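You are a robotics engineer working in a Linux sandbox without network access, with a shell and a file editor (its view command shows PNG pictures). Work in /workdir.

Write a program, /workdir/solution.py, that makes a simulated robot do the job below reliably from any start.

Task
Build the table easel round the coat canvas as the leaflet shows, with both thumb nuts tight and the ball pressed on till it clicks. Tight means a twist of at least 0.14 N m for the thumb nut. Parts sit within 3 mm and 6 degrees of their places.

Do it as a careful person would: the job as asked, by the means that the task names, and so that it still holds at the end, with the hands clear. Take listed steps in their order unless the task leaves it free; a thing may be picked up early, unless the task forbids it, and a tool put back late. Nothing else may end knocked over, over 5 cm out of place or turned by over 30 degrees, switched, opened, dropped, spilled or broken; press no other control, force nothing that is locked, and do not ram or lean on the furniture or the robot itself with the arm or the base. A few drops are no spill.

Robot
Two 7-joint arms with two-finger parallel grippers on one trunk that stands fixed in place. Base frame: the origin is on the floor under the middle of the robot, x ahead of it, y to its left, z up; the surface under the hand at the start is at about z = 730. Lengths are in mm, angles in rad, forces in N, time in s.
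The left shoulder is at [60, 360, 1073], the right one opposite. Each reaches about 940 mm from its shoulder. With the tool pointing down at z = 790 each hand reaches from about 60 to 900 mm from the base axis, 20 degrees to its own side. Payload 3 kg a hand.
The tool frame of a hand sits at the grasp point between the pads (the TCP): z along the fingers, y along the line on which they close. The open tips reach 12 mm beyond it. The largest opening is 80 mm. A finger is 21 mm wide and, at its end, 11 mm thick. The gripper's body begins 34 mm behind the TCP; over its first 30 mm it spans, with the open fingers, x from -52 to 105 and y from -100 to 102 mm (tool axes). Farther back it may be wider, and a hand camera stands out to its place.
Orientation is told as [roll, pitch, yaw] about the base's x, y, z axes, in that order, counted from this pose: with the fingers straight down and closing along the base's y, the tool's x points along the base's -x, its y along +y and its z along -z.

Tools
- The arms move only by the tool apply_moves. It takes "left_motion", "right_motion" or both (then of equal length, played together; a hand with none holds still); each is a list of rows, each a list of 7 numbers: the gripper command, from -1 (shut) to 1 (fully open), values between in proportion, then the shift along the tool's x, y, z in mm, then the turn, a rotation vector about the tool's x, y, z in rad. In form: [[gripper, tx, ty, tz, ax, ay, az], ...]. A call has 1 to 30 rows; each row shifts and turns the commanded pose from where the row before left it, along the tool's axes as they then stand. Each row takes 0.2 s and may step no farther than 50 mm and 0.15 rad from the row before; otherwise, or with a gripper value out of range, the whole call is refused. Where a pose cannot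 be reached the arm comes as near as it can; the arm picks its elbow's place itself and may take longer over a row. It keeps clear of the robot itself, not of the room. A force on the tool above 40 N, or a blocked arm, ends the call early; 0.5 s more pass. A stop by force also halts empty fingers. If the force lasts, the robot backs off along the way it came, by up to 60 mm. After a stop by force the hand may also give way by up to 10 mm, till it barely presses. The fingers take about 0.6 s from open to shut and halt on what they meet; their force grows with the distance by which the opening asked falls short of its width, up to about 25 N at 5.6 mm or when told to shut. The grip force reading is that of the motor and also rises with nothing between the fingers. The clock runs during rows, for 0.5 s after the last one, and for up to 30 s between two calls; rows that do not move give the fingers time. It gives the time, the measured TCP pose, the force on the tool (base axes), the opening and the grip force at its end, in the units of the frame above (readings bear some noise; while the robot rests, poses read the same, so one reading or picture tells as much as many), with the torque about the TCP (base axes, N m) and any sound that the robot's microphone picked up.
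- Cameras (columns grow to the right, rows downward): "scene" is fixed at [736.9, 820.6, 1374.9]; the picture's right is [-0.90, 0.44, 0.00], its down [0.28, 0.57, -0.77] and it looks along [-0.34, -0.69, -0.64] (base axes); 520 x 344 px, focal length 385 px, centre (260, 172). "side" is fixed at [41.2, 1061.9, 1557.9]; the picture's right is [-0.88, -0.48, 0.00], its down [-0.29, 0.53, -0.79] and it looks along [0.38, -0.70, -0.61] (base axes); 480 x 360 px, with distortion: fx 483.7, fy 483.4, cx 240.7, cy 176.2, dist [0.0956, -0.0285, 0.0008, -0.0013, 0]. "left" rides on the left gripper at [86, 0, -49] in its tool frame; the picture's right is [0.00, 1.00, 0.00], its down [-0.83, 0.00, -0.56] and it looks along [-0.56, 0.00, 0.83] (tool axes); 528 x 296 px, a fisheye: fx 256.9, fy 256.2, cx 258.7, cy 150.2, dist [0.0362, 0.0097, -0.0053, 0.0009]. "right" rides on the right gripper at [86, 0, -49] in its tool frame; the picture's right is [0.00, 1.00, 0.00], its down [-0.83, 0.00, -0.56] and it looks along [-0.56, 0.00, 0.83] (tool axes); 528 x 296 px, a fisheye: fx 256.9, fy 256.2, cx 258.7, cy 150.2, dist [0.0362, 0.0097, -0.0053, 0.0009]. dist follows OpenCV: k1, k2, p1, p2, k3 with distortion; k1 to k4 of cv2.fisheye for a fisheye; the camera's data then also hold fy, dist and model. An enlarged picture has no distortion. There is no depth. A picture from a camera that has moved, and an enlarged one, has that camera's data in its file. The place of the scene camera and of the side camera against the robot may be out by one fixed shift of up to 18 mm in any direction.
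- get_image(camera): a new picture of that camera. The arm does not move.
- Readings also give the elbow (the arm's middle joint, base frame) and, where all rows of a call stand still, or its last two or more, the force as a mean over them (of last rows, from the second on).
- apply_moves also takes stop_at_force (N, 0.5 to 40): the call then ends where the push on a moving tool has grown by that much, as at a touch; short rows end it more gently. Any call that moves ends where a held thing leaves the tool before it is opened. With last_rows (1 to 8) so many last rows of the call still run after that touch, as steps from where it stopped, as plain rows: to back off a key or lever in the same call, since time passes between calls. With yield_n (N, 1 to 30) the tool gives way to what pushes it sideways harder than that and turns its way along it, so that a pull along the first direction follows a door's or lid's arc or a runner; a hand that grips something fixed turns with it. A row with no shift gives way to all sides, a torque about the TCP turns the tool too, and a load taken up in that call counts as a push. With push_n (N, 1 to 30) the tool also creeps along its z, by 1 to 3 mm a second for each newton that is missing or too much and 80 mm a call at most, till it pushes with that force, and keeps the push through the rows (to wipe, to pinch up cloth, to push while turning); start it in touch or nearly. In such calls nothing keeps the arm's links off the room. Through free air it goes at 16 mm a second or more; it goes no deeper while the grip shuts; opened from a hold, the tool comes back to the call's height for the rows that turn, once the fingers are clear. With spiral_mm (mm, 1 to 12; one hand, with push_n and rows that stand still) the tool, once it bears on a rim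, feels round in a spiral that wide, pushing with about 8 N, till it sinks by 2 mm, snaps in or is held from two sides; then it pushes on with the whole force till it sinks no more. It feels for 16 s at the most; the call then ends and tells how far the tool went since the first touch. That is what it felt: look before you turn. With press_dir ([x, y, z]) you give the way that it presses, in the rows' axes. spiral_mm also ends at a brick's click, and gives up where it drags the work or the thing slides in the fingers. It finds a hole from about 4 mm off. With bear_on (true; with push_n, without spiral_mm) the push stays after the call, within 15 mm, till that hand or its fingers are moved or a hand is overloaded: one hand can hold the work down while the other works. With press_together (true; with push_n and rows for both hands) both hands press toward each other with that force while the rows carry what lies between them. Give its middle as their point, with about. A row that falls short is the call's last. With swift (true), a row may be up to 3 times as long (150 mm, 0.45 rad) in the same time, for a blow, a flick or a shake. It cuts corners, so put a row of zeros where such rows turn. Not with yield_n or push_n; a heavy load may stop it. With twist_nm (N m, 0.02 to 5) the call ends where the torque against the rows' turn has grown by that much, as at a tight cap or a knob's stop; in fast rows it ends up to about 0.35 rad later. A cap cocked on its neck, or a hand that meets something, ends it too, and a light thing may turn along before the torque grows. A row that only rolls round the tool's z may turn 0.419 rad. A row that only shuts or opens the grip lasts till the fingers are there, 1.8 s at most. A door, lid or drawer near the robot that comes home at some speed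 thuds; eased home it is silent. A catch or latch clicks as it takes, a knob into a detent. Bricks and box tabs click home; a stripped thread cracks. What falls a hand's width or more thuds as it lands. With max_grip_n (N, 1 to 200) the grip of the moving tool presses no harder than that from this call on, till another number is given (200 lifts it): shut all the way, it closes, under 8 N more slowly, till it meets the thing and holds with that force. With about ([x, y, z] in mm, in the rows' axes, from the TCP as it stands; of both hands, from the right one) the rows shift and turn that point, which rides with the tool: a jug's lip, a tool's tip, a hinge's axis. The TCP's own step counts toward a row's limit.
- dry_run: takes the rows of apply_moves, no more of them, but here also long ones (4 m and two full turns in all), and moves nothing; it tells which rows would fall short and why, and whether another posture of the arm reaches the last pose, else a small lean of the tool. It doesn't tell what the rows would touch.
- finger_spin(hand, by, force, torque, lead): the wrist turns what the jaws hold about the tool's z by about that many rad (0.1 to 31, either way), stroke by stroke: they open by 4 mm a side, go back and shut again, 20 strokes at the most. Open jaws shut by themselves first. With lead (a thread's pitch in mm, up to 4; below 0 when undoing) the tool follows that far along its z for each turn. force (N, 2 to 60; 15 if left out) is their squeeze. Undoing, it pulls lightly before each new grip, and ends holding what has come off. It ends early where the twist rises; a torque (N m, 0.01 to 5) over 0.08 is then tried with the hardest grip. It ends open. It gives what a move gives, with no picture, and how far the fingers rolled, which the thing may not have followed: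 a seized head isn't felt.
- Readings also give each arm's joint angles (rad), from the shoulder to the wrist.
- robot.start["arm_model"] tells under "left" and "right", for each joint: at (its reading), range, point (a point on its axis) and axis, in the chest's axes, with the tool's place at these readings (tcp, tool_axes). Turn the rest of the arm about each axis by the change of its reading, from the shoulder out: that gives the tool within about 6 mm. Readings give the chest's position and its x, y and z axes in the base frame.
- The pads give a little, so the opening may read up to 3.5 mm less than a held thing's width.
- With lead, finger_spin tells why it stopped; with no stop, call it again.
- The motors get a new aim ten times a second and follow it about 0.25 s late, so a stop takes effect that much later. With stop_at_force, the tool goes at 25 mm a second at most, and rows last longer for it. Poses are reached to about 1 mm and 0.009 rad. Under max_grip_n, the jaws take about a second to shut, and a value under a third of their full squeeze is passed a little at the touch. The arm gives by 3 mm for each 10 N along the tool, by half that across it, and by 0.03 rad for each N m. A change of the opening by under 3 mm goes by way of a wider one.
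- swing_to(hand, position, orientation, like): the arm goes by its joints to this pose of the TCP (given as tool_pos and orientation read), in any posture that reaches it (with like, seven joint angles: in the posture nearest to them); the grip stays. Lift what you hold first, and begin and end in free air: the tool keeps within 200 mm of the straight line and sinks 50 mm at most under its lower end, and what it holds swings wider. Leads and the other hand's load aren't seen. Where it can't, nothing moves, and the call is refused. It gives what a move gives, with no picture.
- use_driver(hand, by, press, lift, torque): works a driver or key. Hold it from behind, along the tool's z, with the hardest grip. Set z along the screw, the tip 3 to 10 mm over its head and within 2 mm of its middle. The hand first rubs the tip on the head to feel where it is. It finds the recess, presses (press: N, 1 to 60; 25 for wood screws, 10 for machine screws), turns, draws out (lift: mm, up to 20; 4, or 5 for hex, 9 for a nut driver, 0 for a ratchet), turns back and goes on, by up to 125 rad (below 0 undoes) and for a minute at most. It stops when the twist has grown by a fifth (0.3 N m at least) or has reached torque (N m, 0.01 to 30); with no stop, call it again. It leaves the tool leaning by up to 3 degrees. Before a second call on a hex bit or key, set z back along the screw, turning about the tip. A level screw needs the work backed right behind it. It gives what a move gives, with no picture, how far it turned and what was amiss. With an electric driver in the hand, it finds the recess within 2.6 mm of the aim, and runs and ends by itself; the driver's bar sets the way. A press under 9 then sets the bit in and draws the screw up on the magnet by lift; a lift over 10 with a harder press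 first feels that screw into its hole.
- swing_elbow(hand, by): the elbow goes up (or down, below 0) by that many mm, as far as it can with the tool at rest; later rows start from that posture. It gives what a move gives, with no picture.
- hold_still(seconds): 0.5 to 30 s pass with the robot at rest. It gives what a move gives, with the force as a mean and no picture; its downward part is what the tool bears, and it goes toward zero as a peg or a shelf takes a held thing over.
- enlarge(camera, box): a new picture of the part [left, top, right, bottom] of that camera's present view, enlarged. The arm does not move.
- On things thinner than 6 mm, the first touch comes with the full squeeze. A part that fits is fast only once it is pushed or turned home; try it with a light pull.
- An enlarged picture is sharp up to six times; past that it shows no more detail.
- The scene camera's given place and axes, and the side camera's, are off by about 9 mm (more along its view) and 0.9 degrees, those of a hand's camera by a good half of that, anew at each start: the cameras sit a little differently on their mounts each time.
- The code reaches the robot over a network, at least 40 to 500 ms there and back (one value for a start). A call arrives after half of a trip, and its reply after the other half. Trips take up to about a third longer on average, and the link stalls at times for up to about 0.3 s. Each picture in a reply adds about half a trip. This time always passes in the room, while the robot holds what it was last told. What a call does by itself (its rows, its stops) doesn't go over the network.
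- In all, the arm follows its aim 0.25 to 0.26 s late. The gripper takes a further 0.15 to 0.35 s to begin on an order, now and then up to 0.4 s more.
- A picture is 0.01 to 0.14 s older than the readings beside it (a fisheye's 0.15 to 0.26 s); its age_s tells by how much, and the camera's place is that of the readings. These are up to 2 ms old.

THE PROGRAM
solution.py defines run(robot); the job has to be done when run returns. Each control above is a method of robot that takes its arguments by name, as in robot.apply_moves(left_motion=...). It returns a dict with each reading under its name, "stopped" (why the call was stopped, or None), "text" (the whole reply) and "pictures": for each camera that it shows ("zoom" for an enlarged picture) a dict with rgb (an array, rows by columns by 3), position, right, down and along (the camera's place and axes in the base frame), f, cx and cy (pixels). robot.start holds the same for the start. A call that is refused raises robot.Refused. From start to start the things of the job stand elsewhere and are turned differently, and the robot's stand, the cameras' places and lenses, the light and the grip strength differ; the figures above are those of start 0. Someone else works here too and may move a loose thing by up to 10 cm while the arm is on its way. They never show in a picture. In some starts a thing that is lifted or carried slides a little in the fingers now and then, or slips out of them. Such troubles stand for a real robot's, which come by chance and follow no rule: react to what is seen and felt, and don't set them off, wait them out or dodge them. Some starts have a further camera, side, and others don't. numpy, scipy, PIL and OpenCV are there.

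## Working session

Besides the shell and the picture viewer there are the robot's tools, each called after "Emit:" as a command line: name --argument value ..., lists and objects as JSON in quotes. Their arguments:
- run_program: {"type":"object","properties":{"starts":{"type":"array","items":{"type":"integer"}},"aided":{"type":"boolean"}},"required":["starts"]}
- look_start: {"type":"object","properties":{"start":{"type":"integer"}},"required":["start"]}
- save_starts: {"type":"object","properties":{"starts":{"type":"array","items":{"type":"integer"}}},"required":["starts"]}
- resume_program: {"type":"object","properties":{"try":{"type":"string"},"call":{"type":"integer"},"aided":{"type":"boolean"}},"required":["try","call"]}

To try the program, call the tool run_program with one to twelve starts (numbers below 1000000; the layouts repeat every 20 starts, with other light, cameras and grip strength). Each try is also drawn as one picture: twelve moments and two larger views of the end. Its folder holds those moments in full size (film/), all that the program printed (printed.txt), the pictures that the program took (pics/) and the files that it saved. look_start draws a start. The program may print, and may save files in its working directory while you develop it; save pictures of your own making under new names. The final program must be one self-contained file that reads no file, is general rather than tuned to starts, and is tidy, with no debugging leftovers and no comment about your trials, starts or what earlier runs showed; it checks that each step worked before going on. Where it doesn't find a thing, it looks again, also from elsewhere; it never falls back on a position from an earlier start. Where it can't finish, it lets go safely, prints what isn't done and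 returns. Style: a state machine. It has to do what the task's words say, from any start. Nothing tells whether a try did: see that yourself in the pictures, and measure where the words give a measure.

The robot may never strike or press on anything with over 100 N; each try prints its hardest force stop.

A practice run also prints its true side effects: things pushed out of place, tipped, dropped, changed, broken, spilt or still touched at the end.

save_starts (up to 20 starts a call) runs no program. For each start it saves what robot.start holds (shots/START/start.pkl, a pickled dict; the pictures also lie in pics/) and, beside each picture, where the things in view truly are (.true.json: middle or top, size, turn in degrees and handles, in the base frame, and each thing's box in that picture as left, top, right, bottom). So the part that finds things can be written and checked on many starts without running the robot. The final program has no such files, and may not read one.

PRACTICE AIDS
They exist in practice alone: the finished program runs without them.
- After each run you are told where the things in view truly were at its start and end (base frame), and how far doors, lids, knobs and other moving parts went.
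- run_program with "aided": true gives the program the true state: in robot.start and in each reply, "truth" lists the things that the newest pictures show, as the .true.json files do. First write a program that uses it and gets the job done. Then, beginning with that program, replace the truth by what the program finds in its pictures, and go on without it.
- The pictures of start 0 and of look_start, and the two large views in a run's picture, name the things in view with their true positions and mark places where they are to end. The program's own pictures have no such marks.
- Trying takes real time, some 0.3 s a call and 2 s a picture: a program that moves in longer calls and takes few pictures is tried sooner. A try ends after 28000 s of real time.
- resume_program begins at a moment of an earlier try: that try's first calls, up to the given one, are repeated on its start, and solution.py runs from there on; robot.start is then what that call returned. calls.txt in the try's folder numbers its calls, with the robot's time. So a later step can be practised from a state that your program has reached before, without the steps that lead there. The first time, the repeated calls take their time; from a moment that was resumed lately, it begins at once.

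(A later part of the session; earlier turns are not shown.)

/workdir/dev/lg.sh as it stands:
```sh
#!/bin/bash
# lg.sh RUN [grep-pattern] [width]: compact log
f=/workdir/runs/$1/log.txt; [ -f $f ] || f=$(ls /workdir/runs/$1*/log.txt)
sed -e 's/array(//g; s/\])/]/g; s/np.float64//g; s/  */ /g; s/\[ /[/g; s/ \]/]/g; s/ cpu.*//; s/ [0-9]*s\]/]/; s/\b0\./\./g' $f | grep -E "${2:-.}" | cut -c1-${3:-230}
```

```bash
cd /workdir && cat src/i_steps.py src/j_handling.py
```

```text
# ---------------------------------------------------------------------------
# The leaflet's steps, and the easel as it grows
# ---------------------------------------------------------------------------

SOCKET_DEPTH, MAST_DEPTH = 19.4, 13.0
LEDGE_LEVEL = PEG_HOLE + 6.35
RAIL_TOP = SHOULDER + 18
HOVER = 16.0               # how far from its hole a part waits while it is lined up


def on_easel(x, y, z, R=None):
    """A pose in the box's axes; x, y and z count along the leaning easel, from between the uprights' feet."""
    return SOCKETS @ frame((x, y, z - SOCKET_DEPTH), R)


# place: the part's pose in the box's axes; on: the earlier steps' parts that it fits to;
# way: its offsets from that place, in its own axes, from where it enters outward.
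Step = namedtuple('Step', 'name kind place on way')
SIDE_Y = {'right': -POST_Y, 'left': POST_Y}
UPRIGHTS = ['right upright', 'left upright']
STEPS = [
    *[Step(f'{side} upright', 'upright', on_easel(0, y, 0), ['box'], [SOCKET_DEPTH * Z])
      for side, y in SIDE_Y.items()],
    *[Step(f'{side} peg', 'peg', on_easel(PEG_PIN - 7, y, PEG_HOLE, swing(Z, -X)), [f'{side} upright'], [PEG_PIN * Z])
      for side, y in SIDE_Y.items()],
    Step('ledge', 'ledge', on_easel(0, 0, LEDGE_LEVEL), UPRIGHTS,
         [(SHOULDER - LEDGE_LEVEL) * Z, (STUD_TOP - LEDGE_LEVEL) * Z]),
    Step('head rail', 'rail', on_easel(0, 0, SHOULDER), UPRIGHTS, [(STUD_TOP - SHOULDER) * Z]),
    *[Step(f'{side} thumb nut', 'nut', on_easel(0, y, RAIL_TOP), [f'{side} upright'], [(STUD_TOP - RAIL_TOP) * Z])
      for side, y in SIDE_Y.items()],
    Step('mast', 'mast', on_easel(0, 0, RAIL_TOP - MAST_DEPTH), ['head rail'], [MAST_DEPTH * Z]),
    Step('canvas', 'canvas', on_easel(-22.5, 0, LEDGE_LEVEL + 12), ['ledge'], [5 * Z, 11 * Z, 11 * Z - 8 * X]),
    Step('clamp', 'clamp', on_easel(0, 0, LEDGE_LEVEL + 162), ['mast'], [27 * Z, 37 * Z]),
    Step('ball', 'ball', on_easel(0, 0, RAIL_TOP - MAST_DEPTH + 88), ['mast'], [10 * Z]),
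    Step('drawer', 'drawer', frame((-77.5, 0, SLOT_Z[0] + 0.5)), ['box'], [-118.5 * X]),
    Step('pot', 'pot', frame((*RING, DECK)), ['box'], [6.5 * Z]),
    Step('brush', 'brush', frame((CLIP_X, 24.4, DECK + 13)), ['box'], [8 * Z])]
PLACES = {'box': np.eye(4), **{step.name: step.place for step in STEPS}}

# seek: the push (N) that tells of a rim; push: the one that takes the part home (harder level pushes
# would slide the box); let_go: how far short of its place the hand may leave it;
# play: how far it may be off its place once it is in, along and about its axes.
Fit = namedtuple('Fit', 'seek push let_go play')
FITS = {'upright': Fit(6, 8, (0,), (0.4, 0.4, 0.3, 0.015, 0.025, 0.025)),
        'peg': Fit(3, 3.5, (0, 4, 8), (0.4, 0.4, 1.5, 0.04, 0.04, 0.1)),
        'ledge': Fit(2.5, 5, (53, 58, 70), (0.5, 0.5, 0.7, 0.02, 0.05, 0.03)),
        'rail': Fit(3, 5, (0,), (0.7, 0.7, 0.4, 0.02, 0.02, 0.04)),
        'nut': Fit(4, 4, (4.5,), (0.3, 0.3, 0.7, 0.02, 0.02, 0.1)),
        'mast': Fit(5, 7, (0,), (0.5, 0.5, 0.4, 0.04, 0.06, 0.04)),
        'canvas': Fit(3, 4, (0,), (1.5, 2.5, 0.5, 0.01, 0.06, 0.02)),
        'clamp': Fit(4, 4, (0,), (0.5, 0.5, 1.5, 0.04, 0.06, 0.05)),
        'ball': Fit(5, 30, (0,), (0.3, 0.3, 0.7, 0.03, 0.03, 0.1)),
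        'drawer': Fit(2.5, 3.5, (62, 75), (1.0, 0.7, 0.4, 0.01, 0.01, 0.01)),
        'pot': Fit(4, 4, (0,), (0.4, 0.4, 0.3, 0.01, 0.01, 0.1)),
        'brush': Fit(3, 3, (0, 2, 4, 6), (0.7, 2.0, 0.7, 0.01, 0.1, 0.02))}


def offsets_in(step):
    """A part's offsets from its place: where the hand may let it go, and on out to where it waits."""
    offsets = [short * unit(step.way[0]) for short in FITS[step.kind].let_go]
    stops = [offsets[-1], *step.way]
    stops.append(stops[-1] + HOVER * unit(stops[-1] - stops[-2]))
    for a, b in zip(stops, stops[1:]):
        offsets += list(np.linspace(a, b, int(np.linalg.norm(b - a) / 18) + 2)[1:])
    return offsets


class Easel:
    """The box and the parts that are built on it, by the names of their steps."""

    def __init__(self, world, box):
        self.world, self.box, self.parts = world, box, {'box': box}
        self.lost = False

    def place_on(self, name, step):
        return self.parts[name].pose @ inv(PLACES[name]) @ step.place

    def place(self, step, offset=(0, 0, 0)):
        """A part's pose at an offset from its place, going by how the parts that carry it really stand."""
        poses = [self.place_on(name, step) @ frame(offset) for name in step.on]
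        if len(poses) == 1:
            return poses[0]
        right, left = (apply(pose, y * Y) for pose, y in zip(poses, SIDE_Y.values()))
        return tool_frame((right + left) / 2, poses[0][:3, 2] + poses[1][:3, 2], left - right)

    def miss(self, step, part, point=np.zeros(3)):
        """How far a point of a part is short of its place along the way in, and its offset across that way."""
        axis = unit(step.way[0])
        offset = apply(inv(self.place(step)) @ part.pose, point) - point
        return offset @ axis, offset - (offset @ axis) * axis

    def berth(self, world, rig, step, part):
        """Where a step's part is built in."""
        return Berth(world, rig, part, [self.place(step, offset) for offset in offsets_in(step)], (10, 6),
                     len(FITS[step.kind].let_go), watched=True)

    def shuts_in(self, rig, part):
        """Whether the easel will be in the way of taking a loose part up, by the time of its turn."""
        turn_of_part = max(i for i, step in enumerate(STEPS) if step.kind == part.kind)
        now, then = (self.world.without(*self.world.loose()) for _ in range(2))
        then.things += [Thing(step.kind, self.box.pose @ step.place) for step in STEPS[:turn_of_part]]
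        later = awkwardness(then, rig, part)
        return later > 3 and later > awkwardness(now, rig, part) + 2

    def ties(self, step, part, slack=0.0):
        """What binds a part to those that carry it, if it may be short of its place by about slack."""
        play = FITS[step.kind].play + np.r_[slack * np.abs(unit(step.way[0])), 0, 0, 0]
        short = self.miss(step, part)[0] * unit(step.way[0]) * (slack > 0)
        joints = [y * Y for y in SIDE_Y.values()] if len(step.on) > 1 else [0 * Y]
        return [Tie(part, self.parts[name], inv(PLACES[name]) @ step.place @ frame(short),
                    certainty(play, part, part.pose @ frame(joint))) for name, joint in zip(step.on, joints)]

    def move_to(self, pose):
        self.lost, change = False, pose @ inv(self.box.pose)
        for part in self.parts.values():
            part.pose = change @ part.pose

    def follow_box(self, views):
        """The box can slide: move it, with all that is on it, to where the pictures show it."""
        box, others = self.box, self.world.screens(self.box)
        starts = [shifted(box.pose, offset) for offset in (0 * X, 6 * X, -6 * X, 6 * Y, -6 * Y)]
        pose, share = best_fit(box.shape, starts, views, others, (4, 4, 0.05, 1e-4, 1e-4, 0.03), 0.08)
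        count = agreement(box.shape, pose, views, others)[1]
        note('box', p6(inv(box.pose) @ pose), share, count)  # dev
        if count > 80 and share > 0.45 and (np.array(gap(pose, box.pose)) > (2.0, 0.015)).any():
            self.move_to(pose)
        if count > 200 and share < 0.35:
            self.lost = True
            raise Trouble('the box is no longer where it was')

    def measure(self, views, more=()):
        """Renew the poses of all that is built, and of the things in further ties, from the same pictures."""
        ties = [Tie(self.box, None, self.box.pose, certainty((1, 1, 0.05, 1e-4, 1e-4, 0.008))), *more]
        ties += [tie for step in STEPS if step.name in self.parts for tie in self.ties(step, self.parts[step.name])]
        adjust(ties, views, (4, 3, 2, 1.5, 1, 0.7), self.world.standing())
        note('easel', p6(self.box.pose), [p6(inv(v.given @ v.camera.offset) @ v.pose)[:3] for v in views])  # dev
# ---------------------------------------------------------------------------
# Taking hold, fitting in and letting go
# ---------------------------------------------------------------------------

HOPS = 14                  # how often a part is tried at a hole before it is looked at again
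DIP = 3.5                  # a part has found its hole once it is this far in
CANT = 7.0                 # how much higher the second hole of the ledge or the rail is held than the first
GIVE = 0.15                # of the arm, mm for each N across the tool
FULL_GRIP = 200.0
TIPS = {'drawer': 118.5 * X}                           # the end that goes in first, if not the origin


def come_up(arm, tool):
    """Bring the open fingers straight up to a pose round a part."""
    if (arm.feel(tool @ frame(-12 * Z), 5) or arm.feel(tool, 5, pace=2.5)) and gap(arm.pose, tool)[0] > 3.5:
        raise Trouble('the fingers met something on their way')


def shut_on(arm, width, force=FULL_GRIP):
    arm.set_opening(0, max_grip_n=force)
    if abs(arm.opening + 1 - width) > (3.5 if width > 6 else 2.8):
        raise Trouble(f'the fingers shut to {arm.opening:.0f} mm on a part that is {width:.0f} mm wide')


def grasp(arm, part, tool, grip):
    come_up(arm, tool)
    shut_on(arm, grip.width)
    note('closed', arm.opening, grip.width, p6(inv(tool) @ arm.pose), arm.force)  # dev
    arm.held, arm.width = part, grip.width
    arm.grasp = grip.pose @ frame(apply(inv(tool), arm.pose[:3, 3]) * (1, 0, 1))


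def back_out(world, arm):
    """Draw the hand straight back till it is clear, or as far as the arm reaches."""
    space = Space(world, arm)
    poses = np.array([arm.aim @ frame(-distance * Z) for distance in (20, 40, STROKE, 80, 100, 120, 140)])
    poses = poses[:max(np.cumprod(arm.chain.solve(poses, arm.q)[1] < 5).sum(), 1)]
    arm.move(next((pose for pose in poses[2:] if space.hand(pose, arm.opening) > 15), poses[:3][-1]))


def release(world, arm, opening):
    arm.held = None
    arm.set_opening(opening)
    note('released', arm.force, arm.opening)  # dev
    back_out(world, arm)


def get_clear(world, arm):
    """Open an idle hand that has shut on something, and take it away from what it is close to."""
    if arm.grip == -1 and arm.opening > 2:
        arm.set_opening(arm.opening + 10)
    space = Space(world, arm)
    if min(space.hand(arm.pose, arm.opening), space.height(arm.pose, arm.opening) - 15) < 12:
        back_out(world, arm)


class Insertion:
    """Feeds a held part into its place with a light touch. Each further attempt searches more widely."""

    def __init__(self, arm, easel, step, attempt):
        self.arm, self.easel, self.step, self.part = arm, easel, step, arm.held
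        self.axis, self.entry = unit(step.way[0]), np.linalg.norm(step.way[0])
        self.spread = 0.3 + 0.15 * min(attempt, 4)
        self.aside = np.zeros(3)
        self.point = TIPS.get(step.kind, np.zeros(3))      # the point of the part that is being fed

    def straight(self, distance):
        return self.easel.place(self.step, distance * self.axis)

    def canted(self, name, distance, other):
        """The part with one hole over the named upright at a distance, and the second hole at another."""
        hole = PLACES[name][1, 3] * Y
        over = apply(self.easel.place_on(name, self.step), hole + distance * self.axis)
        cant = turn((distance - other) / (2 * hole[1]) * X)
        return frame(over, self.straight(distance)[:3, :3]) @ cant @ frame(-hole)

    def tool(self, pose):
        return pose @ frame(self.aside) @ self.arm.grasp

    def miss(self):
        return self.easel.miss(self.step, self.part, self.point)

    def approach(self, way):
        """Go by the way's outer points to just before the hole."""
        for pose in way:
            if self.arm.feel(self.tool(pose), 4, pace=2.5) and self.miss()[0] > self.entry + DIP + 2:
                raise Trouble(f'the {self.step.name} met something on its way in')
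            self.arm.trim()

    def feed(self, pose_at, goal, force, pace):
        """Advance till the part is that short of its place.

        Where it catches on the rim, it is lifted and tried just beside; where it binds inside, it gives way.
        """
        arm, across = self.arm, swing(Z, self.axis)[:, :2]
        for tries in range(1, HOPS + 1):
            stopped, (depth, offset) = arm.feel(self.tool(pose_at(goal)), force, pace), self.miss()
            push = self.straight(0)[:3, :3].T @ arm.force
            note('  caught' if stopped else '  fed', depth, tries, offset, 'aside', self.aside, 'F', push)  # dev
            if not stopped or depth < max(goal, 0) + 1.8:
                return
            if depth > self.entry - 2.5:
                lifted = pose_at(max(depth + 2.5, self.entry + 1.5))
                above = self.tool(lifted)
                self.aside = self.spread * np.sqrt(tries) * across @ (np.cos(2.4 * tries), np.sin(2.4 * tries))
                arm.move(above, self.tool(lifted), pace=2)
                arm.trim()
            else:
                self.aside = self.aside + GIVE * across @ across.T @ push
                arm.move(self.tool(pose_at(depth + 1)), pace=2)
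        raise Trouble(f'the {self.step.name} does not find its way in')

    def enter(self):
        """Find the way into the hole, or onto one upright and then the other."""
        step, seek = self.step, FITS[self.step.kind].seek
        before, inside = self.entry + DIP, self.entry - DIP
        way = [self.easel.place(step, offset) for offset in step.way[:0:-1]]
        if len(step.on) == 1:
            self.approach([*way, self.straight(before)])
            self.feed(self.straight, inside, seek, 0.5)
            self.aside = 0.7 * self.miss()[1]
            return
        near, far = sorted(step.on, key=lambda name: abs(PLACES[name][1, 3] - self.arm.grasp[1, 3]))
        for name, pose_at in ((near, lambda distance: self.canted(near, distance, distance + CANT)),
                              (far, lambda distance: self.canted(far, distance, inside))):
            self.point = PLACES[name][1, 3] * Y
            self.approach([*way * (name == near), pose_at(before)])
            self.feed(pose_at, inside, seek, 0.5)
            self.aside = np.zeros(3)
        self.point = np.zeros(3)

    def drive(self, goal):
        """Go on from just inside the hole; slowly at the end."""
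        force = FITS[self.step.kind].push
        for short, pace in ((max(goal, 4), 3 if self.entry > 25 else 1.2), (goal, 0.7)):
            if self.miss()[0] > short + 2.5:
                self.feed(self.straight, short, force, pace)

    def press(self):
        """Go on till the part bears with its whole push, wherever that is."""
        self.arm.feel(self.tool(self.straight(-14)), FITS[self.step.kind].push, pace=0.7)
        note('  pressed', self.miss(), self.straight(0)[:3, :3].T @ self.arm.force)  # dev


# ---------------------------------------------------------------------------
# Turning a thumb nut
# ---------------------------------------------------------------------------

NUT_WIDTH, NUT_LEAD = 23.4, 1.0
NUT_TWIST = 0.21           # N m; a good margin over what counts as tight
NUT_TOUCH = 0.09           # the twist that tells of the seat
LIGHT_GRIP = 10.0          # the fingers slip at this grip before the box would turn


def plan_stroke(world, rig, nut, seat):
    """The best run of tool poses clockwise round a nut, and the option that it begins with.

    The tool leans as far as the arm's reach calls for, and still turns about the thread.
    """
    berth, best = Berth(world, rig, nut, [seat, seat @ frame(2 * Z)], (9,)), (HOPELESS, None, None)
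    turns = symmetries('nut')[::-1]
    for arm, lean in itertools.product(rig.arms, np.arange(-32, 33, 8) * DEG):
        height = 3 + FINGER_TIP * np.cos(lean) + FINGER_HALF * abs(np.sin(lean))
        holds = turns @ tool_frame(height * Z, rot(lean * Y) @ -Z, Y)
        costs, postures, _ = berth.strains(arm, holds)
        for i in np.flatnonzero(costs < 5):
            costs[i] += berth.rate(holds[i], NUT_WIDTH)[0] + HOPELESS * (berth.space.links(postures[i], arm) < 20)
        for first, count in itertools.product(range(len(turns)), range(4, 14)):
            run = np.arange(first, first + count) % len(turns)
            cost = costs[run].max() + 10 / count + 2 * abs(lean)
            if cost < best[0] and np.abs(np.diff(postures[run], axis=0)).max() < 0.7:
                rises = NUT_LEAD / len(turns) * np.arange(count)[::-1]
                stroke = [seat @ frame(rise * Z) @ hold for rise, hold in zip(rises, holds[run])]
                best = cost, stroke, Option(cost, arm, None, stroke[0], NUT_WIDTH + 9, posture=postures[first])
    if not best[1]:
        raise Trouble('the fingers cannot get at the thumb nut')
    return best[1:]


def turn_once(arm, stroke, pace, grip, twist):
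    """Grip a nut, turn it along some poses, and come back open; tells whether a twist ended the turn."""
    opening = 40 * (arm.grip + 1)
    shut_on(arm, NUT_WIDTH, grip)
    before = arm.force, arm.moment  # dev
    stopped = arm.follow(stroke[1:], pace, twist_nm=twist)
    note('  stroke', stopped, gap(stroke[0], arm.pose), 'F', before[0], arm.force, 'M', before[1], arm.moment, arm.opening)  # dev
    arm.set_opening(opening)
    arm.move(*stroke[np.argmin([gap(pose, arm.pose)[1] for pose in stroke])::-1], pace=18)
    if stopped and 'twist' not in stopped and 'torque' not in stopped:
        raise Trouble(f'the turn of the thumb nut was stopped: {stopped}')
    return bool(stopped)


def screw_down(arm, stroke, height):
    """Turn a nut, that is about that high over its seat, down its thread; tells whether it got tight."""
    for _ in range(int((height + 2) / NUT_LEAD * 24 / (len(stroke) - 1)) + 1):
        if turn_once(arm, stroke, 18, LIGHT_GRIP, NUT_TOUCH):
            if any(turn_once(arm, stroke[:4], 3.8, FULL_GRIP, NUT_TWIST) for _ in range(3)):
                return True
    return False


def unscrew(arm, stroke, turns):
    arm.move(*stroke, pace=18)
    for _ in range(int(turns * 24 / (len(stroke) - 1)) + 1):
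        turn_once(arm, stroke[::-1], 10, FULL_GRIP, 2 * NUT_TWIST)
    arm.move(*stroke[::-1], pace=18)
```

```bash
cd /workdir && cat src/h_grips.py
```

```text
# ---------------------------------------------------------------------------
# Choosing how to hold a part
# ---------------------------------------------------------------------------

Grip = namedtuple('Grip', 'pose width cost')           # pose: the tool's, in the part's axes

# The line on which the fingers may close, the part's width there, and points between the pads.
GRIP_SITES = {
    'upright': [(axis, 14, [(0, 0, z) for z in (85, 110, 50)]) for axis in (X, Y)],
    'mast': [(axis, width, [(0, 0, z) for z in (52, 72, 25)]) for axis, width in ((X, 10), (Y, 18))],
    'ledge': [(X, 51, [(-12.5, y, 9) for y in (12.5, -12.5, 45, -45)]),
              (Z, 16.7, [(-22, y, 8.3) for y in (25, -25)]), (Z, 12, [(2, y, 6) for y in (25, -25)])],
    'rail': [(X, 26, [(0, y, 9) for y in (0, 35, -35)]), (Z, 18, [(0, y, 9) for y in (25, -25)])],
    'clamp': [(Y, 44, [(-13, 0, 8)]), (X, 48, [(-13, 0, 8)]), (Z, 16, [(-19, y, 8) for y in (10, -10)])],
    'canvas': [(X, 16, [(0, y, 138) for y in (25, -25, 34, -34)])],
    'drawer': [(Y, 56, [(x, 0, 12) for x in (40, 60, 95)]), (Z, 22, [(40, y, 11) for y in (26, -26)])],
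    'peg': [(Y, 12.7, [(0, 0, z) for z in (31, 25, 39)]), (Y, 5.2, [(0, 0, 5)]), (Z, 39, [(0, 0, 19.5)])],
    'nut': [(Y, 23.4, [(0, 0, 9)]), (Z, 14, [(0, 0, 7)])],
    'ball': [(Y, 23.8, [(0, 0, 11.8)])],
    'pot': [(Y, 34.4, [(0, 0, 20)])],
    'brush': [(X, 10, [(0, -7, 0)])]}
# Where the fingertips may push a part home.
PUSH_SITES = {'upright': [(0, 0, 166)], 'peg': [(0, 0, 39)], 'ledge': [(2, 0, 12)], 'mast': [(0, 0, 98)],
              'rail': [(0, y, 18) for y in (20, -20)], 'clamp': [(-8, y, 16) for y in (20, -20)],
              'ball': [(0, 0, 23.7)], 'drawer': [(-14, 0, 11)], 'pot': [(0, y, 30) for y in (16, -16)]}
HOPELESS = 30.0            # the cost of what cannot be done
STROKE = 60.0              # how far the open hand comes straight up to a part


def symmetries(kind):
    """The turns that leave a part looking and fitting the same."""
    count = 36 if kind == 'brush' else 24 if kind in ROUND else 2 if kind in ('upright', 'mast', 'rail') else 1
    return np.array([turn(2 * np.pi * i / count * ROUND.get(kind, Z)) for i in range(count)])


def stands_clear(kind, pose, opening, outs):
    """Whether the hand at a pose misses a part that is shifted by each of outs, in tool axes."""
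    cloud = SHAPES[kind].cloud
    cloud = apply(inv(pose), cloud[::1 + len(cloud) // 1200])
    return all(box_distance(cloud + out, *hand_boxes(round(opening))).min() > 1.5 for out in outs)


@functools.lru_cache(maxsize=None)
def grips(kind):
    """All ways to hold a part in which the hand touches it with the pads alone."""
    found = []
    for closing, width, points in GRIP_SITES[kind]:
        straight = X if closing is Z else -Z
        flips = (1,) if len(symmetries(kind)) > 1 and closing is not Z else (1, -1)
        tilts = range(-30, 31, 10) if kind in ROUND and closing is Z else range(-180, 180, 10)
        for point, depth, tilt, flip in itertools.product(points, (11, 7.5, 4.7, 3), tilts, flips):
            approach = rot(tilt * DEG * closing) @ straight
            square = approach if kind == 'ball' else rot(round(tilt / 90) * np.pi / 2 * closing) @ straight
            slant = np.linalg.norm(np.cross(approach, square))
            corner = FINGER_TIP * (approach @ square) + FINGER_HALF * slant
            pose = tool_frame(point + (depth - corner) * square, approach, flip * closing)
            if stands_clear(kind, pose, width + 6, (0 * Z, 20 * Z)):
                lever = np.linalg.norm(point - SHAPES[kind].centre)
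                found.append(Grip(pose, width, 0.012 * lever + 0.003 * (11 - depth) ** 3 + 0.3 * slant))
    return found


@functools.lru_cache(maxsize=None)
def pokes(kind):
    """Poses in which the shut fingers' tips, or an edge of them, bear on a part to push it home."""
    found, inward = [], X if kind == 'drawer' else -Z
    spins = (0,) if kind in ROUND else range(0, 360, 30)
    tilts = (0,) if kind == 'ball' else range(-70, 71, 10)
    for point, spin, tilt in itertools.product(PUSH_SITES.get(kind, ()), spins, tilts):
        closing = rot(spin * DEG * inward) @ Y
        pose = tool_frame(point, rot(tilt * DEG * closing) @ inward, closing)
        local = inward @ pose[:3, :3]
        pose = pose @ frame((-FINGER_HALF * np.sign(local[0].round(3)), 0, -FINGER_TIP))
        if stands_clear(kind, pose, 0, (2.5 * local, 12 * local)):
            found.append(Grip(pose, 0.0, 0.5 * abs(local[0])))
    return found


# One arm's use of a grip at a place: the cost so far, the tool's pose there, how wide the fingers
# open, at which pose of the way they let go, the use that this one follows, and the arm's posture.
Option = namedtuple('Option', 'cost arm grip tool opening stop before posture', defaults=[None] * 5)


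def fresh_options(arms, choices):
    return [Option(grip.cost, arm, grip) for arm in arms for grip in choices]


def cheapest_first(options):
    return sorted(options, key=lambda option: option.cost)


class Berth:
    """A place where a part is taken or left.

    way lists the part's poses from that place outward, and it may be let go at any of the first
    `stops` of them. spares are the gaps that the open fingers may leave round it, the widest first.
    Where the other hand is to watch, a hand had better come from its own side.
    """

    def __init__(self, world, rig, part, way, spares, stops=1, watched=False):
        self.space = Space(world, rig.arms[0], but=[part], alone=True, around=(way[0][:3, 3], 330 + part.shape.radius))
        self.way, self.spares, self.stops, self.watched = np.array(way), spares, stops, watched
        self.turns = symmetries(part.kind)
        self.rated = {}

    def room(self, poses, opening):
        """The least clearance of the hand along some poses, told up to 8 mm."""
        free = min(8, self.space.height(poses[0], opening) + 3)
        for pose in poses:
            if free > 1.2:
                free = min(free, self.space.hand(pose, opening, 8))
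        return free

    def rate(self, hold, width):
        """The cost of cramped room for a hold, how wide to open the fingers, and where."""
        key = hold.tobytes(), width
        if key not in self.rated:
            best, carried, closed = (np.inf, None, None), self.way @ hold, 8
            for stop in reversed(range(self.stops)):
                closed = min(closed, self.room(carried[stop:None if stop == self.stops - 1 else stop + 1], width))
                stroke = [carried[stop] @ frame(-out * Z) for out in (0, 14, 34, STROKE)]
                for spare in self.spares if closed > 1.2 else ():
                    free = min(closed, self.room(stroke, width + spare))
                    cost = ((8 - free) / 5) ** 2 + 0.05 * (self.spares[0] - spare) + 0.3 * stop
                    if free > 1.2 and cost < best[0]:
                        best = cost, min(width + spare, 80), stop
                    if free == closed:
                        break
            self.rated[key] = best
        return self.rated[key]

    def usable(self, grip):
        """The grip under those turns of the part that keep the hand above the table."""
        holds = self.turns @ grip.pose
        tools = self.way[self.stops - 1] @ holds
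        return holds[(tools[:, 2, 2] < 0.3) & (self.space.height(tools, grip.width + self.spares[-1]) > 1.2)]

    def strains(self, arm, holds):
        """How hard each of some holds is on an arm, and its postures at both ends of the way."""
        tools = self.way[0] @ holds
        near, strains = arm.chain.solve(tools)
        far, able = near.copy(), np.isfinite(strains)
        if able.any():
            far[able], more = arm.chain.solve(self.way[-1] @ holds[able], near[able])
            back = arm.chain.solve(tools[able] @ frame(-STROKE * Z), near[able])[1]
            strains[able] = np.max([strains[able], more, back], 0)
        strains += 2.5 * self.watched * np.maximum(tools[:, :3, 2] @ arm.outward, 0) ** 2
        strains += 0.004 * np.maximum(-tools[:, :3, 3] @ arm.outward - 80, 0)
        for snag in arm.snags:
            strains += 1.2 * (np.linalg.norm((tools - snag)[:, :3] * (1, 1, 1, 0.01), axis=(1, 2)) < 0.5)
        return strains, near, far

    def extend(self, options, most=None):
        """The options, or the cheapest of them, carried on to this place as far as they can be."""
        usable = ((option, self.usable(option.grip)) for option in cheapest_first(options))
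        usable = list(itertools.islice(((option, holds) for option, holds in usable if len(holds)), most))
        found = []
        for arm in dict.fromkeys(option.arm for option, _ in usable):
            own = [(option, holds) for option, holds in usable if option.arm is arm]
            stack, end = np.concatenate([holds for _, holds in own]), 0
            strains, near, far = self.strains(arm, stack)
            for option, holds in own:
                best, limit, end = None, option.cost + 7, end + len(holds)
                for i in end - len(holds) + np.argsort(strains[end - len(holds):end]):
                    if option.cost + strains[i] > limit - 0.1:
                        break
                    cost, opening, stop = self.rate(stack[i], option.grip.width)
                    cost += option.cost + strains[i]
                    if cost < limit:
                        free = min(30, *(self.space.links(q, arm) for q in (near[i], far[i])))
                        cost += ((30 - free) / 13) ** 2 if free > 6 else np.inf
                    if cost < limit:
                        limit = cost
                        best = Option(cost, arm, option.grip, self.way[0] @ stack[i], opening, stop, option, near[i])
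                found += [best] if best else []
        return cheapest_first(found)


def table_berth(world, rig, part, pose):
    """The berth of a part that lies about. A round one is turned till the fingers can close on it level."""
    if part.kind in ROUND:
        axis, closing, up = ROUND[part.kind], GRIP_SITES[part.kind][0][0], pose[2, :3]
        pose = pose @ turn(np.arctan2(-up @ closing, up @ np.cross(axis, closing)) * axis)
    return Berth(world, rig, part, [shifted(pose, lift * Z) for lift in (0, 15, 35, 60)], (16, 11, 7))


def plan_takes(world, rig, part):
    """The ways to pick a part up, the cheapest first. A thin bar may be taken askew: it rolls as the fingers shut."""
    options, found = fresh_options(rig.arms, grips(part.kind)), []
    for skew in (0, 11, 22) if part.kind in ('mast', 'upright') else (0,):
        for sign in {np.sign(skew), -np.sign(skew)} if not found or found[0].cost > 2 else ():
            berth = table_berth(world, rig, part, part.pose @ turn(sign * skew * DEG * Z))
            found = cheapest_first(found + [take._replace(cost=take.cost + 0.1 * skew) for take in berth.extend(options)])
    return found


def awkwardness(world, rig, part):
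    return min([take.cost for take in plan_takes(world, rig, part)] + [HOPELESS])


# ---------------------------------------------------------------------------
# Changing the grip: from hand to hand, or by way of the table
# ---------------------------------------------------------------------------

PASSING_SPARE = 12.0
# The directions that may point up when a part is put down, each with a cost.
STEADY_RESTS = {**{kind: [(ups[0], 0)] for kind, ups in RESTS.items()}, 'canvas': [(Z, 0)],
                'upright': [(Y, 0), (X, 0)], 'mast': [(X, 0), (Y, 0.2)], 'rail': [(Z, 0), (X, 0.5)],
                'peg': [(X, 0), (Z, 5)], 'nut': [(Z, 0), (-Z, 0.5)]}
SETTLING = ('nut', 'rail', 'peg')                      # these settle if they are let go at a slant


def hands_apart(poses, opening, other_opening):
    """The gap between a hand and another at each of some poses in its axes."""
    (middles, halves), (others, other_halves) = hand_boxes(round(opening)), hand_boxes(round(other_opening))
    theirs = poses[:, :3, :3].transpose(0, 2, 1)
    crossed = unit(np.cross(np.eye(3)[:, None], theirs[:, None]).reshape(-1, 9, 3))
    axes = np.concatenate([np.broadcast_to(np.eye(3), theirs.shape), theirs, crossed], 1).transpose(0, 2, 1)
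    centres = (others @ theirs + poses[:, None, :3, 3]) @ axes
    extents = (halves @ np.abs(axes))[:, :, None] + (other_halves @ np.abs(theirs @ axes))[:, None]
    return (np.abs((middles @ axes)[:, :, None] - centres[:, None]) - extents).max(3).min((1, 2))


def plan_hand_over(kind, holds, leaves):
    """Ways for the other hand to take over a held part, the cheapest first; tool is its pose in the giver's axes."""
    pairs = [(hold, leave) for hold in holds[:60] for leave in [x for x in leaves if x.arm is not hold.arm][:80]]
    if not pairs:
        return []
    turns = symmetries(kind)
    poses = np.concatenate([inv(hold.grip.pose) @ turns @ leave.grip.pose for hold, leave in pairs])
    costs = np.repeat([hold.cost + leave.cost for hold, leave in pairs], len(turns)) + 0.6 * (1 + poses[:, 2, 2])
    widths = np.repeat([(hold.grip.width, leave.grip.width) for hold, leave in pairs], len(turns), 0)
    order, found = np.array([i for i in np.argsort(costs) if poses[i, 2, 2] < 0.2][:20000]), []
    for chunk in np.split(order, range(400, len(order), 400)):
        if not len(chunk) or (len(found) > 8 and costs[chunk[0]] > cheapest_first(found)[0].cost):
            break
        for giving, taking in np.unique(widths[chunk], axis=0):
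            these = chunk[(widths[chunk] == (giving, taking)).all(1)]
            free = np.minimum(hands_apart(poses[these], giving, taking) + 1.5, 8)
            these, free = these[free > 2.7], free[free > 2.7]
            for back in (frame(-out * Z) for out in (0, 15, 40) if len(these)):
                free = np.minimum(free, hands_apart(poses[these] @ back, giving, taking + PASSING_SPARE))
                free = np.minimum(free, hands_apart(inv(back) @ poses[these], giving + PASSING_SPARE, taking))
            for i, room in zip(these[free > 2.5], free[free > 2.5]):
                hold, leave = pairs[i // len(turns)]
                found.append(Option(costs[i] + ((8 - room) / 5) ** 2, leave.arm, leave.grip, poses[i],
                                    leave.grip.width + PASSING_SPARE, 0, hold))
    return cheapest_first(found)


def meetings(world, giver, passing):
    """Poses for the giving hand, low over the table, that leave both arms at ease; the best first."""
    taker, wrists = giver.rig.other(giver), unit(Z - passing.tool[:3, 2])
    spots = np.array(list(itertools.product((400, 470, 540, 610), range(-240, 241, 120), (930, 1020, 1130))), float)
    spots = spots[world.on_table(spots - 30 * X)]
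    space = Space(world, giver, alone=True)
    room = space.tree.query(spots, distance_upper_bound=170)[0]
    spots = spots[np.argsort(np.abs(spots - (470, 0, 930)) @ (1, 0.6, 1) + 8 * (170 - np.minimum(room, 170)))[:8]]
    turns = [rot(yaw * Z) @ rot(roll * DEG * Y) @ swing(wrists, -giver.outward)
             for yaw in (0, -0.5, 0.5) for roll in range(0, 360, 15)]
    poses = np.array([frame(spot, R) for spot in spots for R in turns])
    (mine, strains), (theirs, more) = giver.chain.solve(poses), taker.chain.solve(poses @ passing.tool)
    costs = strains + more + 0.003 * (poses[:, 2, 3] - 930)
    for i in np.argsort(costs)[:60]:
        hands = [(poses[i], giver, mine[i]), (poses[i] @ passing.tool, taker, theirs[i])]
        if costs[i] < 6 and all(min(space.links(q, arm), space.height(pose, 80), space.hand(pose, 80),
                                    space.hand(pose @ frame(-STROKE * Z), 80)) > 25 for pose, arm, q in hands):
            yield poses[i]


def free_spots(world, arms, part):
    """Up to three places on the table with room round them, well within some arms' reach and not before the box."""
    radius, box = part.shape.radius, next(thing for thing in world.things if thing.kind == 'box')
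    xs, ys = (np.arange(low + 70 + radius, high - 70 - radius, 20) for low, high in TABLE.T)
    spots = apply(world.mat.pose, list(itertools.product(xs, ys, [0])))
    spots[:, 2] = world.floor(spots)
    cloud = Space(world, arms[0], but=[part], alone=True).cloud
    low, tall = (cKDTree(points[:, :2]).query(spots[:, :2])[0]
                 for points in (cloud, cloud[cloud[:, 2] > world.mat.pose[2, 3] + 30]))
    reach = np.max([np.linalg.norm((spots - arm.chain.points[1])[:, :2], axis=1) for arm in arms], 0)
    merit = (np.minimum(low - radius, 120 if part.kind == 'canvas' else 45) + 0.35 * np.minimum(tall, 190)
             + (spots[:, 2] - TABLE_HEIGHT) - 0.25 * np.maximum(np.abs(reach - 520) - 70, 0)
             - 0.04 * np.abs(spots[:, 1]) - 30 * (np.abs(spots[:, 1] - box.centre[1]) < 100 + radius))
    merit[low < radius + 4] = -np.inf
    for _ in range(3):
        if np.isfinite(merit.max()):
            yield spots[merit.argmax()]
            merit[np.linalg.norm(spots - spots[merit.argmax()], axis=1) < 130] = -np.inf


def resting(kind, up, yaw, spot, slant=0.0):
    """The pose of a part that lies on a spot with one of its directions up, or is held just over it at a slant."""
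    shape = SHAPES[kind]
    pose = frame(R=rot(yaw * Z) @ swing(up, Z) @ rot(slant * Y)) @ frame(-shape.centre)
    return shifted(pose, spot + (3 * bool(slant) - apply(pose, shape.vertices)[:, 2].min()) * Z)


def plan_stopover(world, rig, part, holds, leaves):
    """Ways to put a held part down where it can be taken anew, the cheapest first."""
    found, kind = [], part.kind
    spots = list(free_spots(world, [holds[0].arm, (leaves[0] if leaves[0].tool is not None else holds[0]).arm], part))

    @functools.lru_cache(maxsize=None)
    def onward(spot, up, yaw):
        berth = table_berth(world, rig, part, resting(kind, up, yaw, spot))
        return min([option.cost for option in berth.extend(leaves, 10)], default=7)

    for slant in (0, 0.42, -0.42) if kind in SETTLING else (0,):
        for spot, (up, cost) in itertools.product(spots, STEADY_RESTS[kind]):
            alike = kind in ROUND and abs(up @ ROUND[kind]) > 0.99
            yaws = (0, -0.5, 0.5) if kind == 'canvas' else (0,) if alike and not slant else np.arange(8) * np.pi / 4
            cost += 1.5 * bool(slant)
            for yaw in yaws if not found or holds[0].cost + cost + leaves[0].cost < found[0].cost - 0.3 else ():
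                for put in table_berth(world, rig, part, resting(kind, up, yaw, spot, slant)).extend(holds, 8)[:1]:
                    if not found or put.cost + cost + leaves[0].cost < found[0].cost:
                        total = put.cost + cost + onward(tuple(spot), tuple(up), yaw * (not alike))
                        found = cheapest_first([*found, put._replace(cost=total)])
    return found


Route = namedtuple('Route', 'cost by option')          # by: 'direct', 'hand_over', 'stopover' or None


def plan_route(world, rig, part, holds, berth):
    """The best way to go on toward a berth from any of some holds on a part; with no berth, to set it aside."""
    direct = berth.extend(holds) if berth else []
    routes = [Route(HOPELESS, None, None), *[Route(option.cost, 'direct', option) for option in direct[:1]]]
    if holds and (not direct or direct[0].cost > holds[0].cost + 4.5):
        leaves = fresh_options(rig.arms, grips(part.kind))
        leaves = berth.extend(leaves) if berth else cheapest_first(leaves)
        if leaves:
            routes += [Route(option.cost + 2.5, 'stopover', option)
                       for option in plan_stopover(world, rig, part, holds, leaves)[:1]]
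        if leaves and berth:
            routes += [Route(option.cost + 3.5, 'hand_over', option)
                       for option in plan_hand_over(part.kind, holds, leaves)[:8]
                       if next(meetings(world, option.before.arm, option), None) is not None][:1]
    return min(routes, key=lambda route: route.cost)


def hindrance(world, points, movable, cost, plan):
    """The thing near some points whose removal lets plan find a clearly cheaper route, or None."""
    tree = cKDTree(points)
    distances = {thing: tree.query(apply(thing.pose, thing.shape.cloud))[0].min() - thing.centre[2] + points[:, 2].min()
                 for thing in movable}
    near = sorted((thing for thing in movable if distances[thing] < 130), key=distances.get)[:3]
    for gone in [[thing] for thing in near] + [near] * (len(near) > 1):
        if plan(world.without(*gone)).cost < cost - 3.5:
            return gone[0]
    return None
```

```bash
cd /workdir && grep -h -E "REFUSED|refused" runs/031_start*/log.txt | cut -c1-420 | head -30; echo; dev/lg.sh 031_start18 | tail -40
```

```text
[558 1014s] REFUSED swing_to it found no way there; nothing moved
[560 1016s] REFUSED swing_to it found no way there; nothing moved
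[562 1017s] REFUSED swing_to it found no way there; nothing moved
[661 1265s] REFUSED swing_to it found no way there; nothing moved
[663 1266s] REFUSED swing_to it found no way there; nothing moved
[665 1268s] REFUSED swing_to it found no way there; nothing moved
[752 1420s] REFUSED swing_to it found no way there; nothing moved
[754 1421s] REFUSED swing_to it found no way there; nothing moved
[756 1422s] REFUSED swing_to it found no way there; nothing moved
[770 1443s] REFUSED swing_to it found no way there; nothing moved
[772 1444s] REFUSED swing_to it found no way there; nothing moved
[774 1446s] REFUSED swing_to it found no way there; nothing moved
[313 500s] REFUSED swing_to it found no way there; nothing moved
[315 501s] REFUSED swing_to it found no way there; nothing moved
[317 502s] REFUSED swing_to it found no way there; nothing moved
[321 507s] REFUSED swing_to it found no way there; nothing moved
[322 507s] REFUSED swing_to it found no way there; nothing moved
[323 507s] REFUSED swing_to it found no way there; nothing moved
[325 509s] REFUSED swing_to it found no way there; nothing moved
[326 509s] REFUSED swing_to it found no way there; nothing moved
[327 509s] REFUSED swing_to it found no way there; nothing moved
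[329 510s] REFUSED swing_to it found no way there; nothing moved
[331 512s] REFUSED swing_to it found no way there; nothing moved
[332 512s] REFUSED swing_to it found no way there; nothing moved
[334 513s] REFUSED swing_to it found no way there; nothing moved
[338 515s] REFUSED swing_to it found no way there; nothing moved
[339 515s] REFUSED swing_to it found no way there; nothing moved
[340 515s] REFUSED swing_to it found no way there; nothing moved
[342 518s] REFUSED swing_to it found no way there; nothing moved
[347 522s] REFUSED swing_to it found no way there; nothing moved

[147] joint [-.39 -.03 -.34 .14 -.02 -.22] supports [[., ., ., ., ., .]]
[147] == right_upright INSERT
[149] fed 16.22 1 [.05 .16 .] aside [. . .] F [.19 -.4 -1.39]
[150] fed 3.61 1 [-.02 -.43 .] aside [.03 .11 .] F [-.88 -.1 -.22]
[151] caught .18 1 [.12 -.28 .] aside [.03 .11 .] F [.26 1.3 .34]
[151] heard []
[151] == right_upright CONFIRM
[154] in hand [-2.14 .04 -.46 .04 .05 -.17] .93
[155] box [.34 .01 -.02 . . -.05] .79 1345
[155] easel [537.46 79.38 738.81 . . .12] [[-.08, .06, .03], [-.08, -.01, -.03], [-.04, -. , -.07]]
[155] joint [1.39 -.11 .01 .02 .01 -.06] supports [[., ., ., ., ., .]]
[155] confirm [.19 -.37 .68 -.02 -.19 -.12]
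[156] released [.3 -.5 .5] 23.9
[157] == right_upright VERIFY
[161] box [.33 .23 .06 . . .05] .8 1482
[161] easel [537.39 79.63 738.8 . . .15] [[-.12, .07, -.04], [-.05, -.03, -.03], [-.02, -.02, -.07]]
[161] locate [.2 -.38 .42 -.16 .06 .83] .92 511
[161] == right_upright NEXT_STEP
[161] == left_upright FIND
[171] lay flat upright .42 8.65 (.89, .9)
[171] part [364.7 399.86 753.82 90.01 .13 .14] plan direct left .43 .55 grip [. 4.94 85. 97.52 97.52 -45.48] z [-. .64 -.77] 30
[171] == left_upright PICK
[175] last look [-.9 -.54 -.08 -.07 .38 .] .84 201
[178] closed 13.3 14 [.1 .19 -.04 .2 .16 -.09] [.8 -.1 -.4]
[179] == left_upright CARRY
[179] route direct .12 z [-.09 -.77 -.64] x [-.11 .64 -.76] 24 0
[182] == left_upright ALIGN
[186] REFUSED swing_to it found no way there; nothing moved
[188] REFUSED swing_to it found no way there; nothing moved
[190] REFUSED swing_to it found no way there; nothing moved
[191] TROUBLE the right arm did not get there: it fell short
[191] == left_upright RECOVER
[191] == left_upright CARRY
[191] route direct 1.32 z [-.09 -.77 -.64] x [-.11 .64 -.76] 24 0
[191] == left_upright ALIGN
[194] REFUSED swing_to it found no way there; nothing moved
[195] REFUSED swing_to it found no way there; nothing moved
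[196] REFUSED swing_to it found no way there; nothing moved
[197] TROUBLE the right arm did not get there: it fell short
[197] == left_upright RECOVER
```

```bash
cd /workdir && grep -n -B3 -A22 "^\[186\|^\[189\|^\[191" runs/031_start18/replies.txt | cut -c1-330 | head -150
```

```text
(no output)
```

```bash
cd /workdir && cat build.py; ls dev; cat dev/prelude.py 2>/dev/null | head -150
```

```text
"""build.py -> final solution.py ; build.py dev [key=value ...] -> with harness (stop=regex, resume=ckfile, state=, script=)"""
import glob,sys,json,re,os
text='\n\n'.join(open(f).read() for f in sorted(glob.glob('/workdir/src/*.py')))
if sys.argv[1:]:
    text+='\n\n'+open('/workdir/dev/harness.py').read(); cfg={'resume':{}}
    for a in sys.argv[2:]:
        k,v=a.split('=',1)
        if k=='resume':
            run,pat=v.split(':'); f=sorted(glob.glob(f'/workdir/runs/{run}*/ck/*{pat}*'))
            f=f[0]; cfg['resume'][re.search(r'start(\d+)',f).group(1)]=f; print('try',f.split('/')[3],'call',int(os.path.basename(f).split('_')[0]),os.path.basename(f))
        else: cfg[k]='/workdir/'+v if k=='script' else v
    json.dump(cfg,open('/workdir/dev/cfg.json','w'))
else: text=''.join(l for l in text.splitlines(True) if not l.rstrip().endswith('# dev'))
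compile(text,'solution.py','exec')
open('/workdir/solution.py','w').write(text)
print(len(text.splitlines()),'lines')
__pycache__
cal008.pkl
cfg.json
collect.py
ed.py
ex.py
harness.py
l16.pkl
lg.sh
lib.py
meas.py
meas2.py
mont.py
r16.pkl
showlog.py
t1.py
t_cal.py
t_close.py
t_dims.py
t_hole.py
t_plan.py
t_search.py
t_upto.py
x_fine.py
x_meet.py
x_probe.py
x_swing.py
x_touch.py
x_track.py
x_yield.py
```

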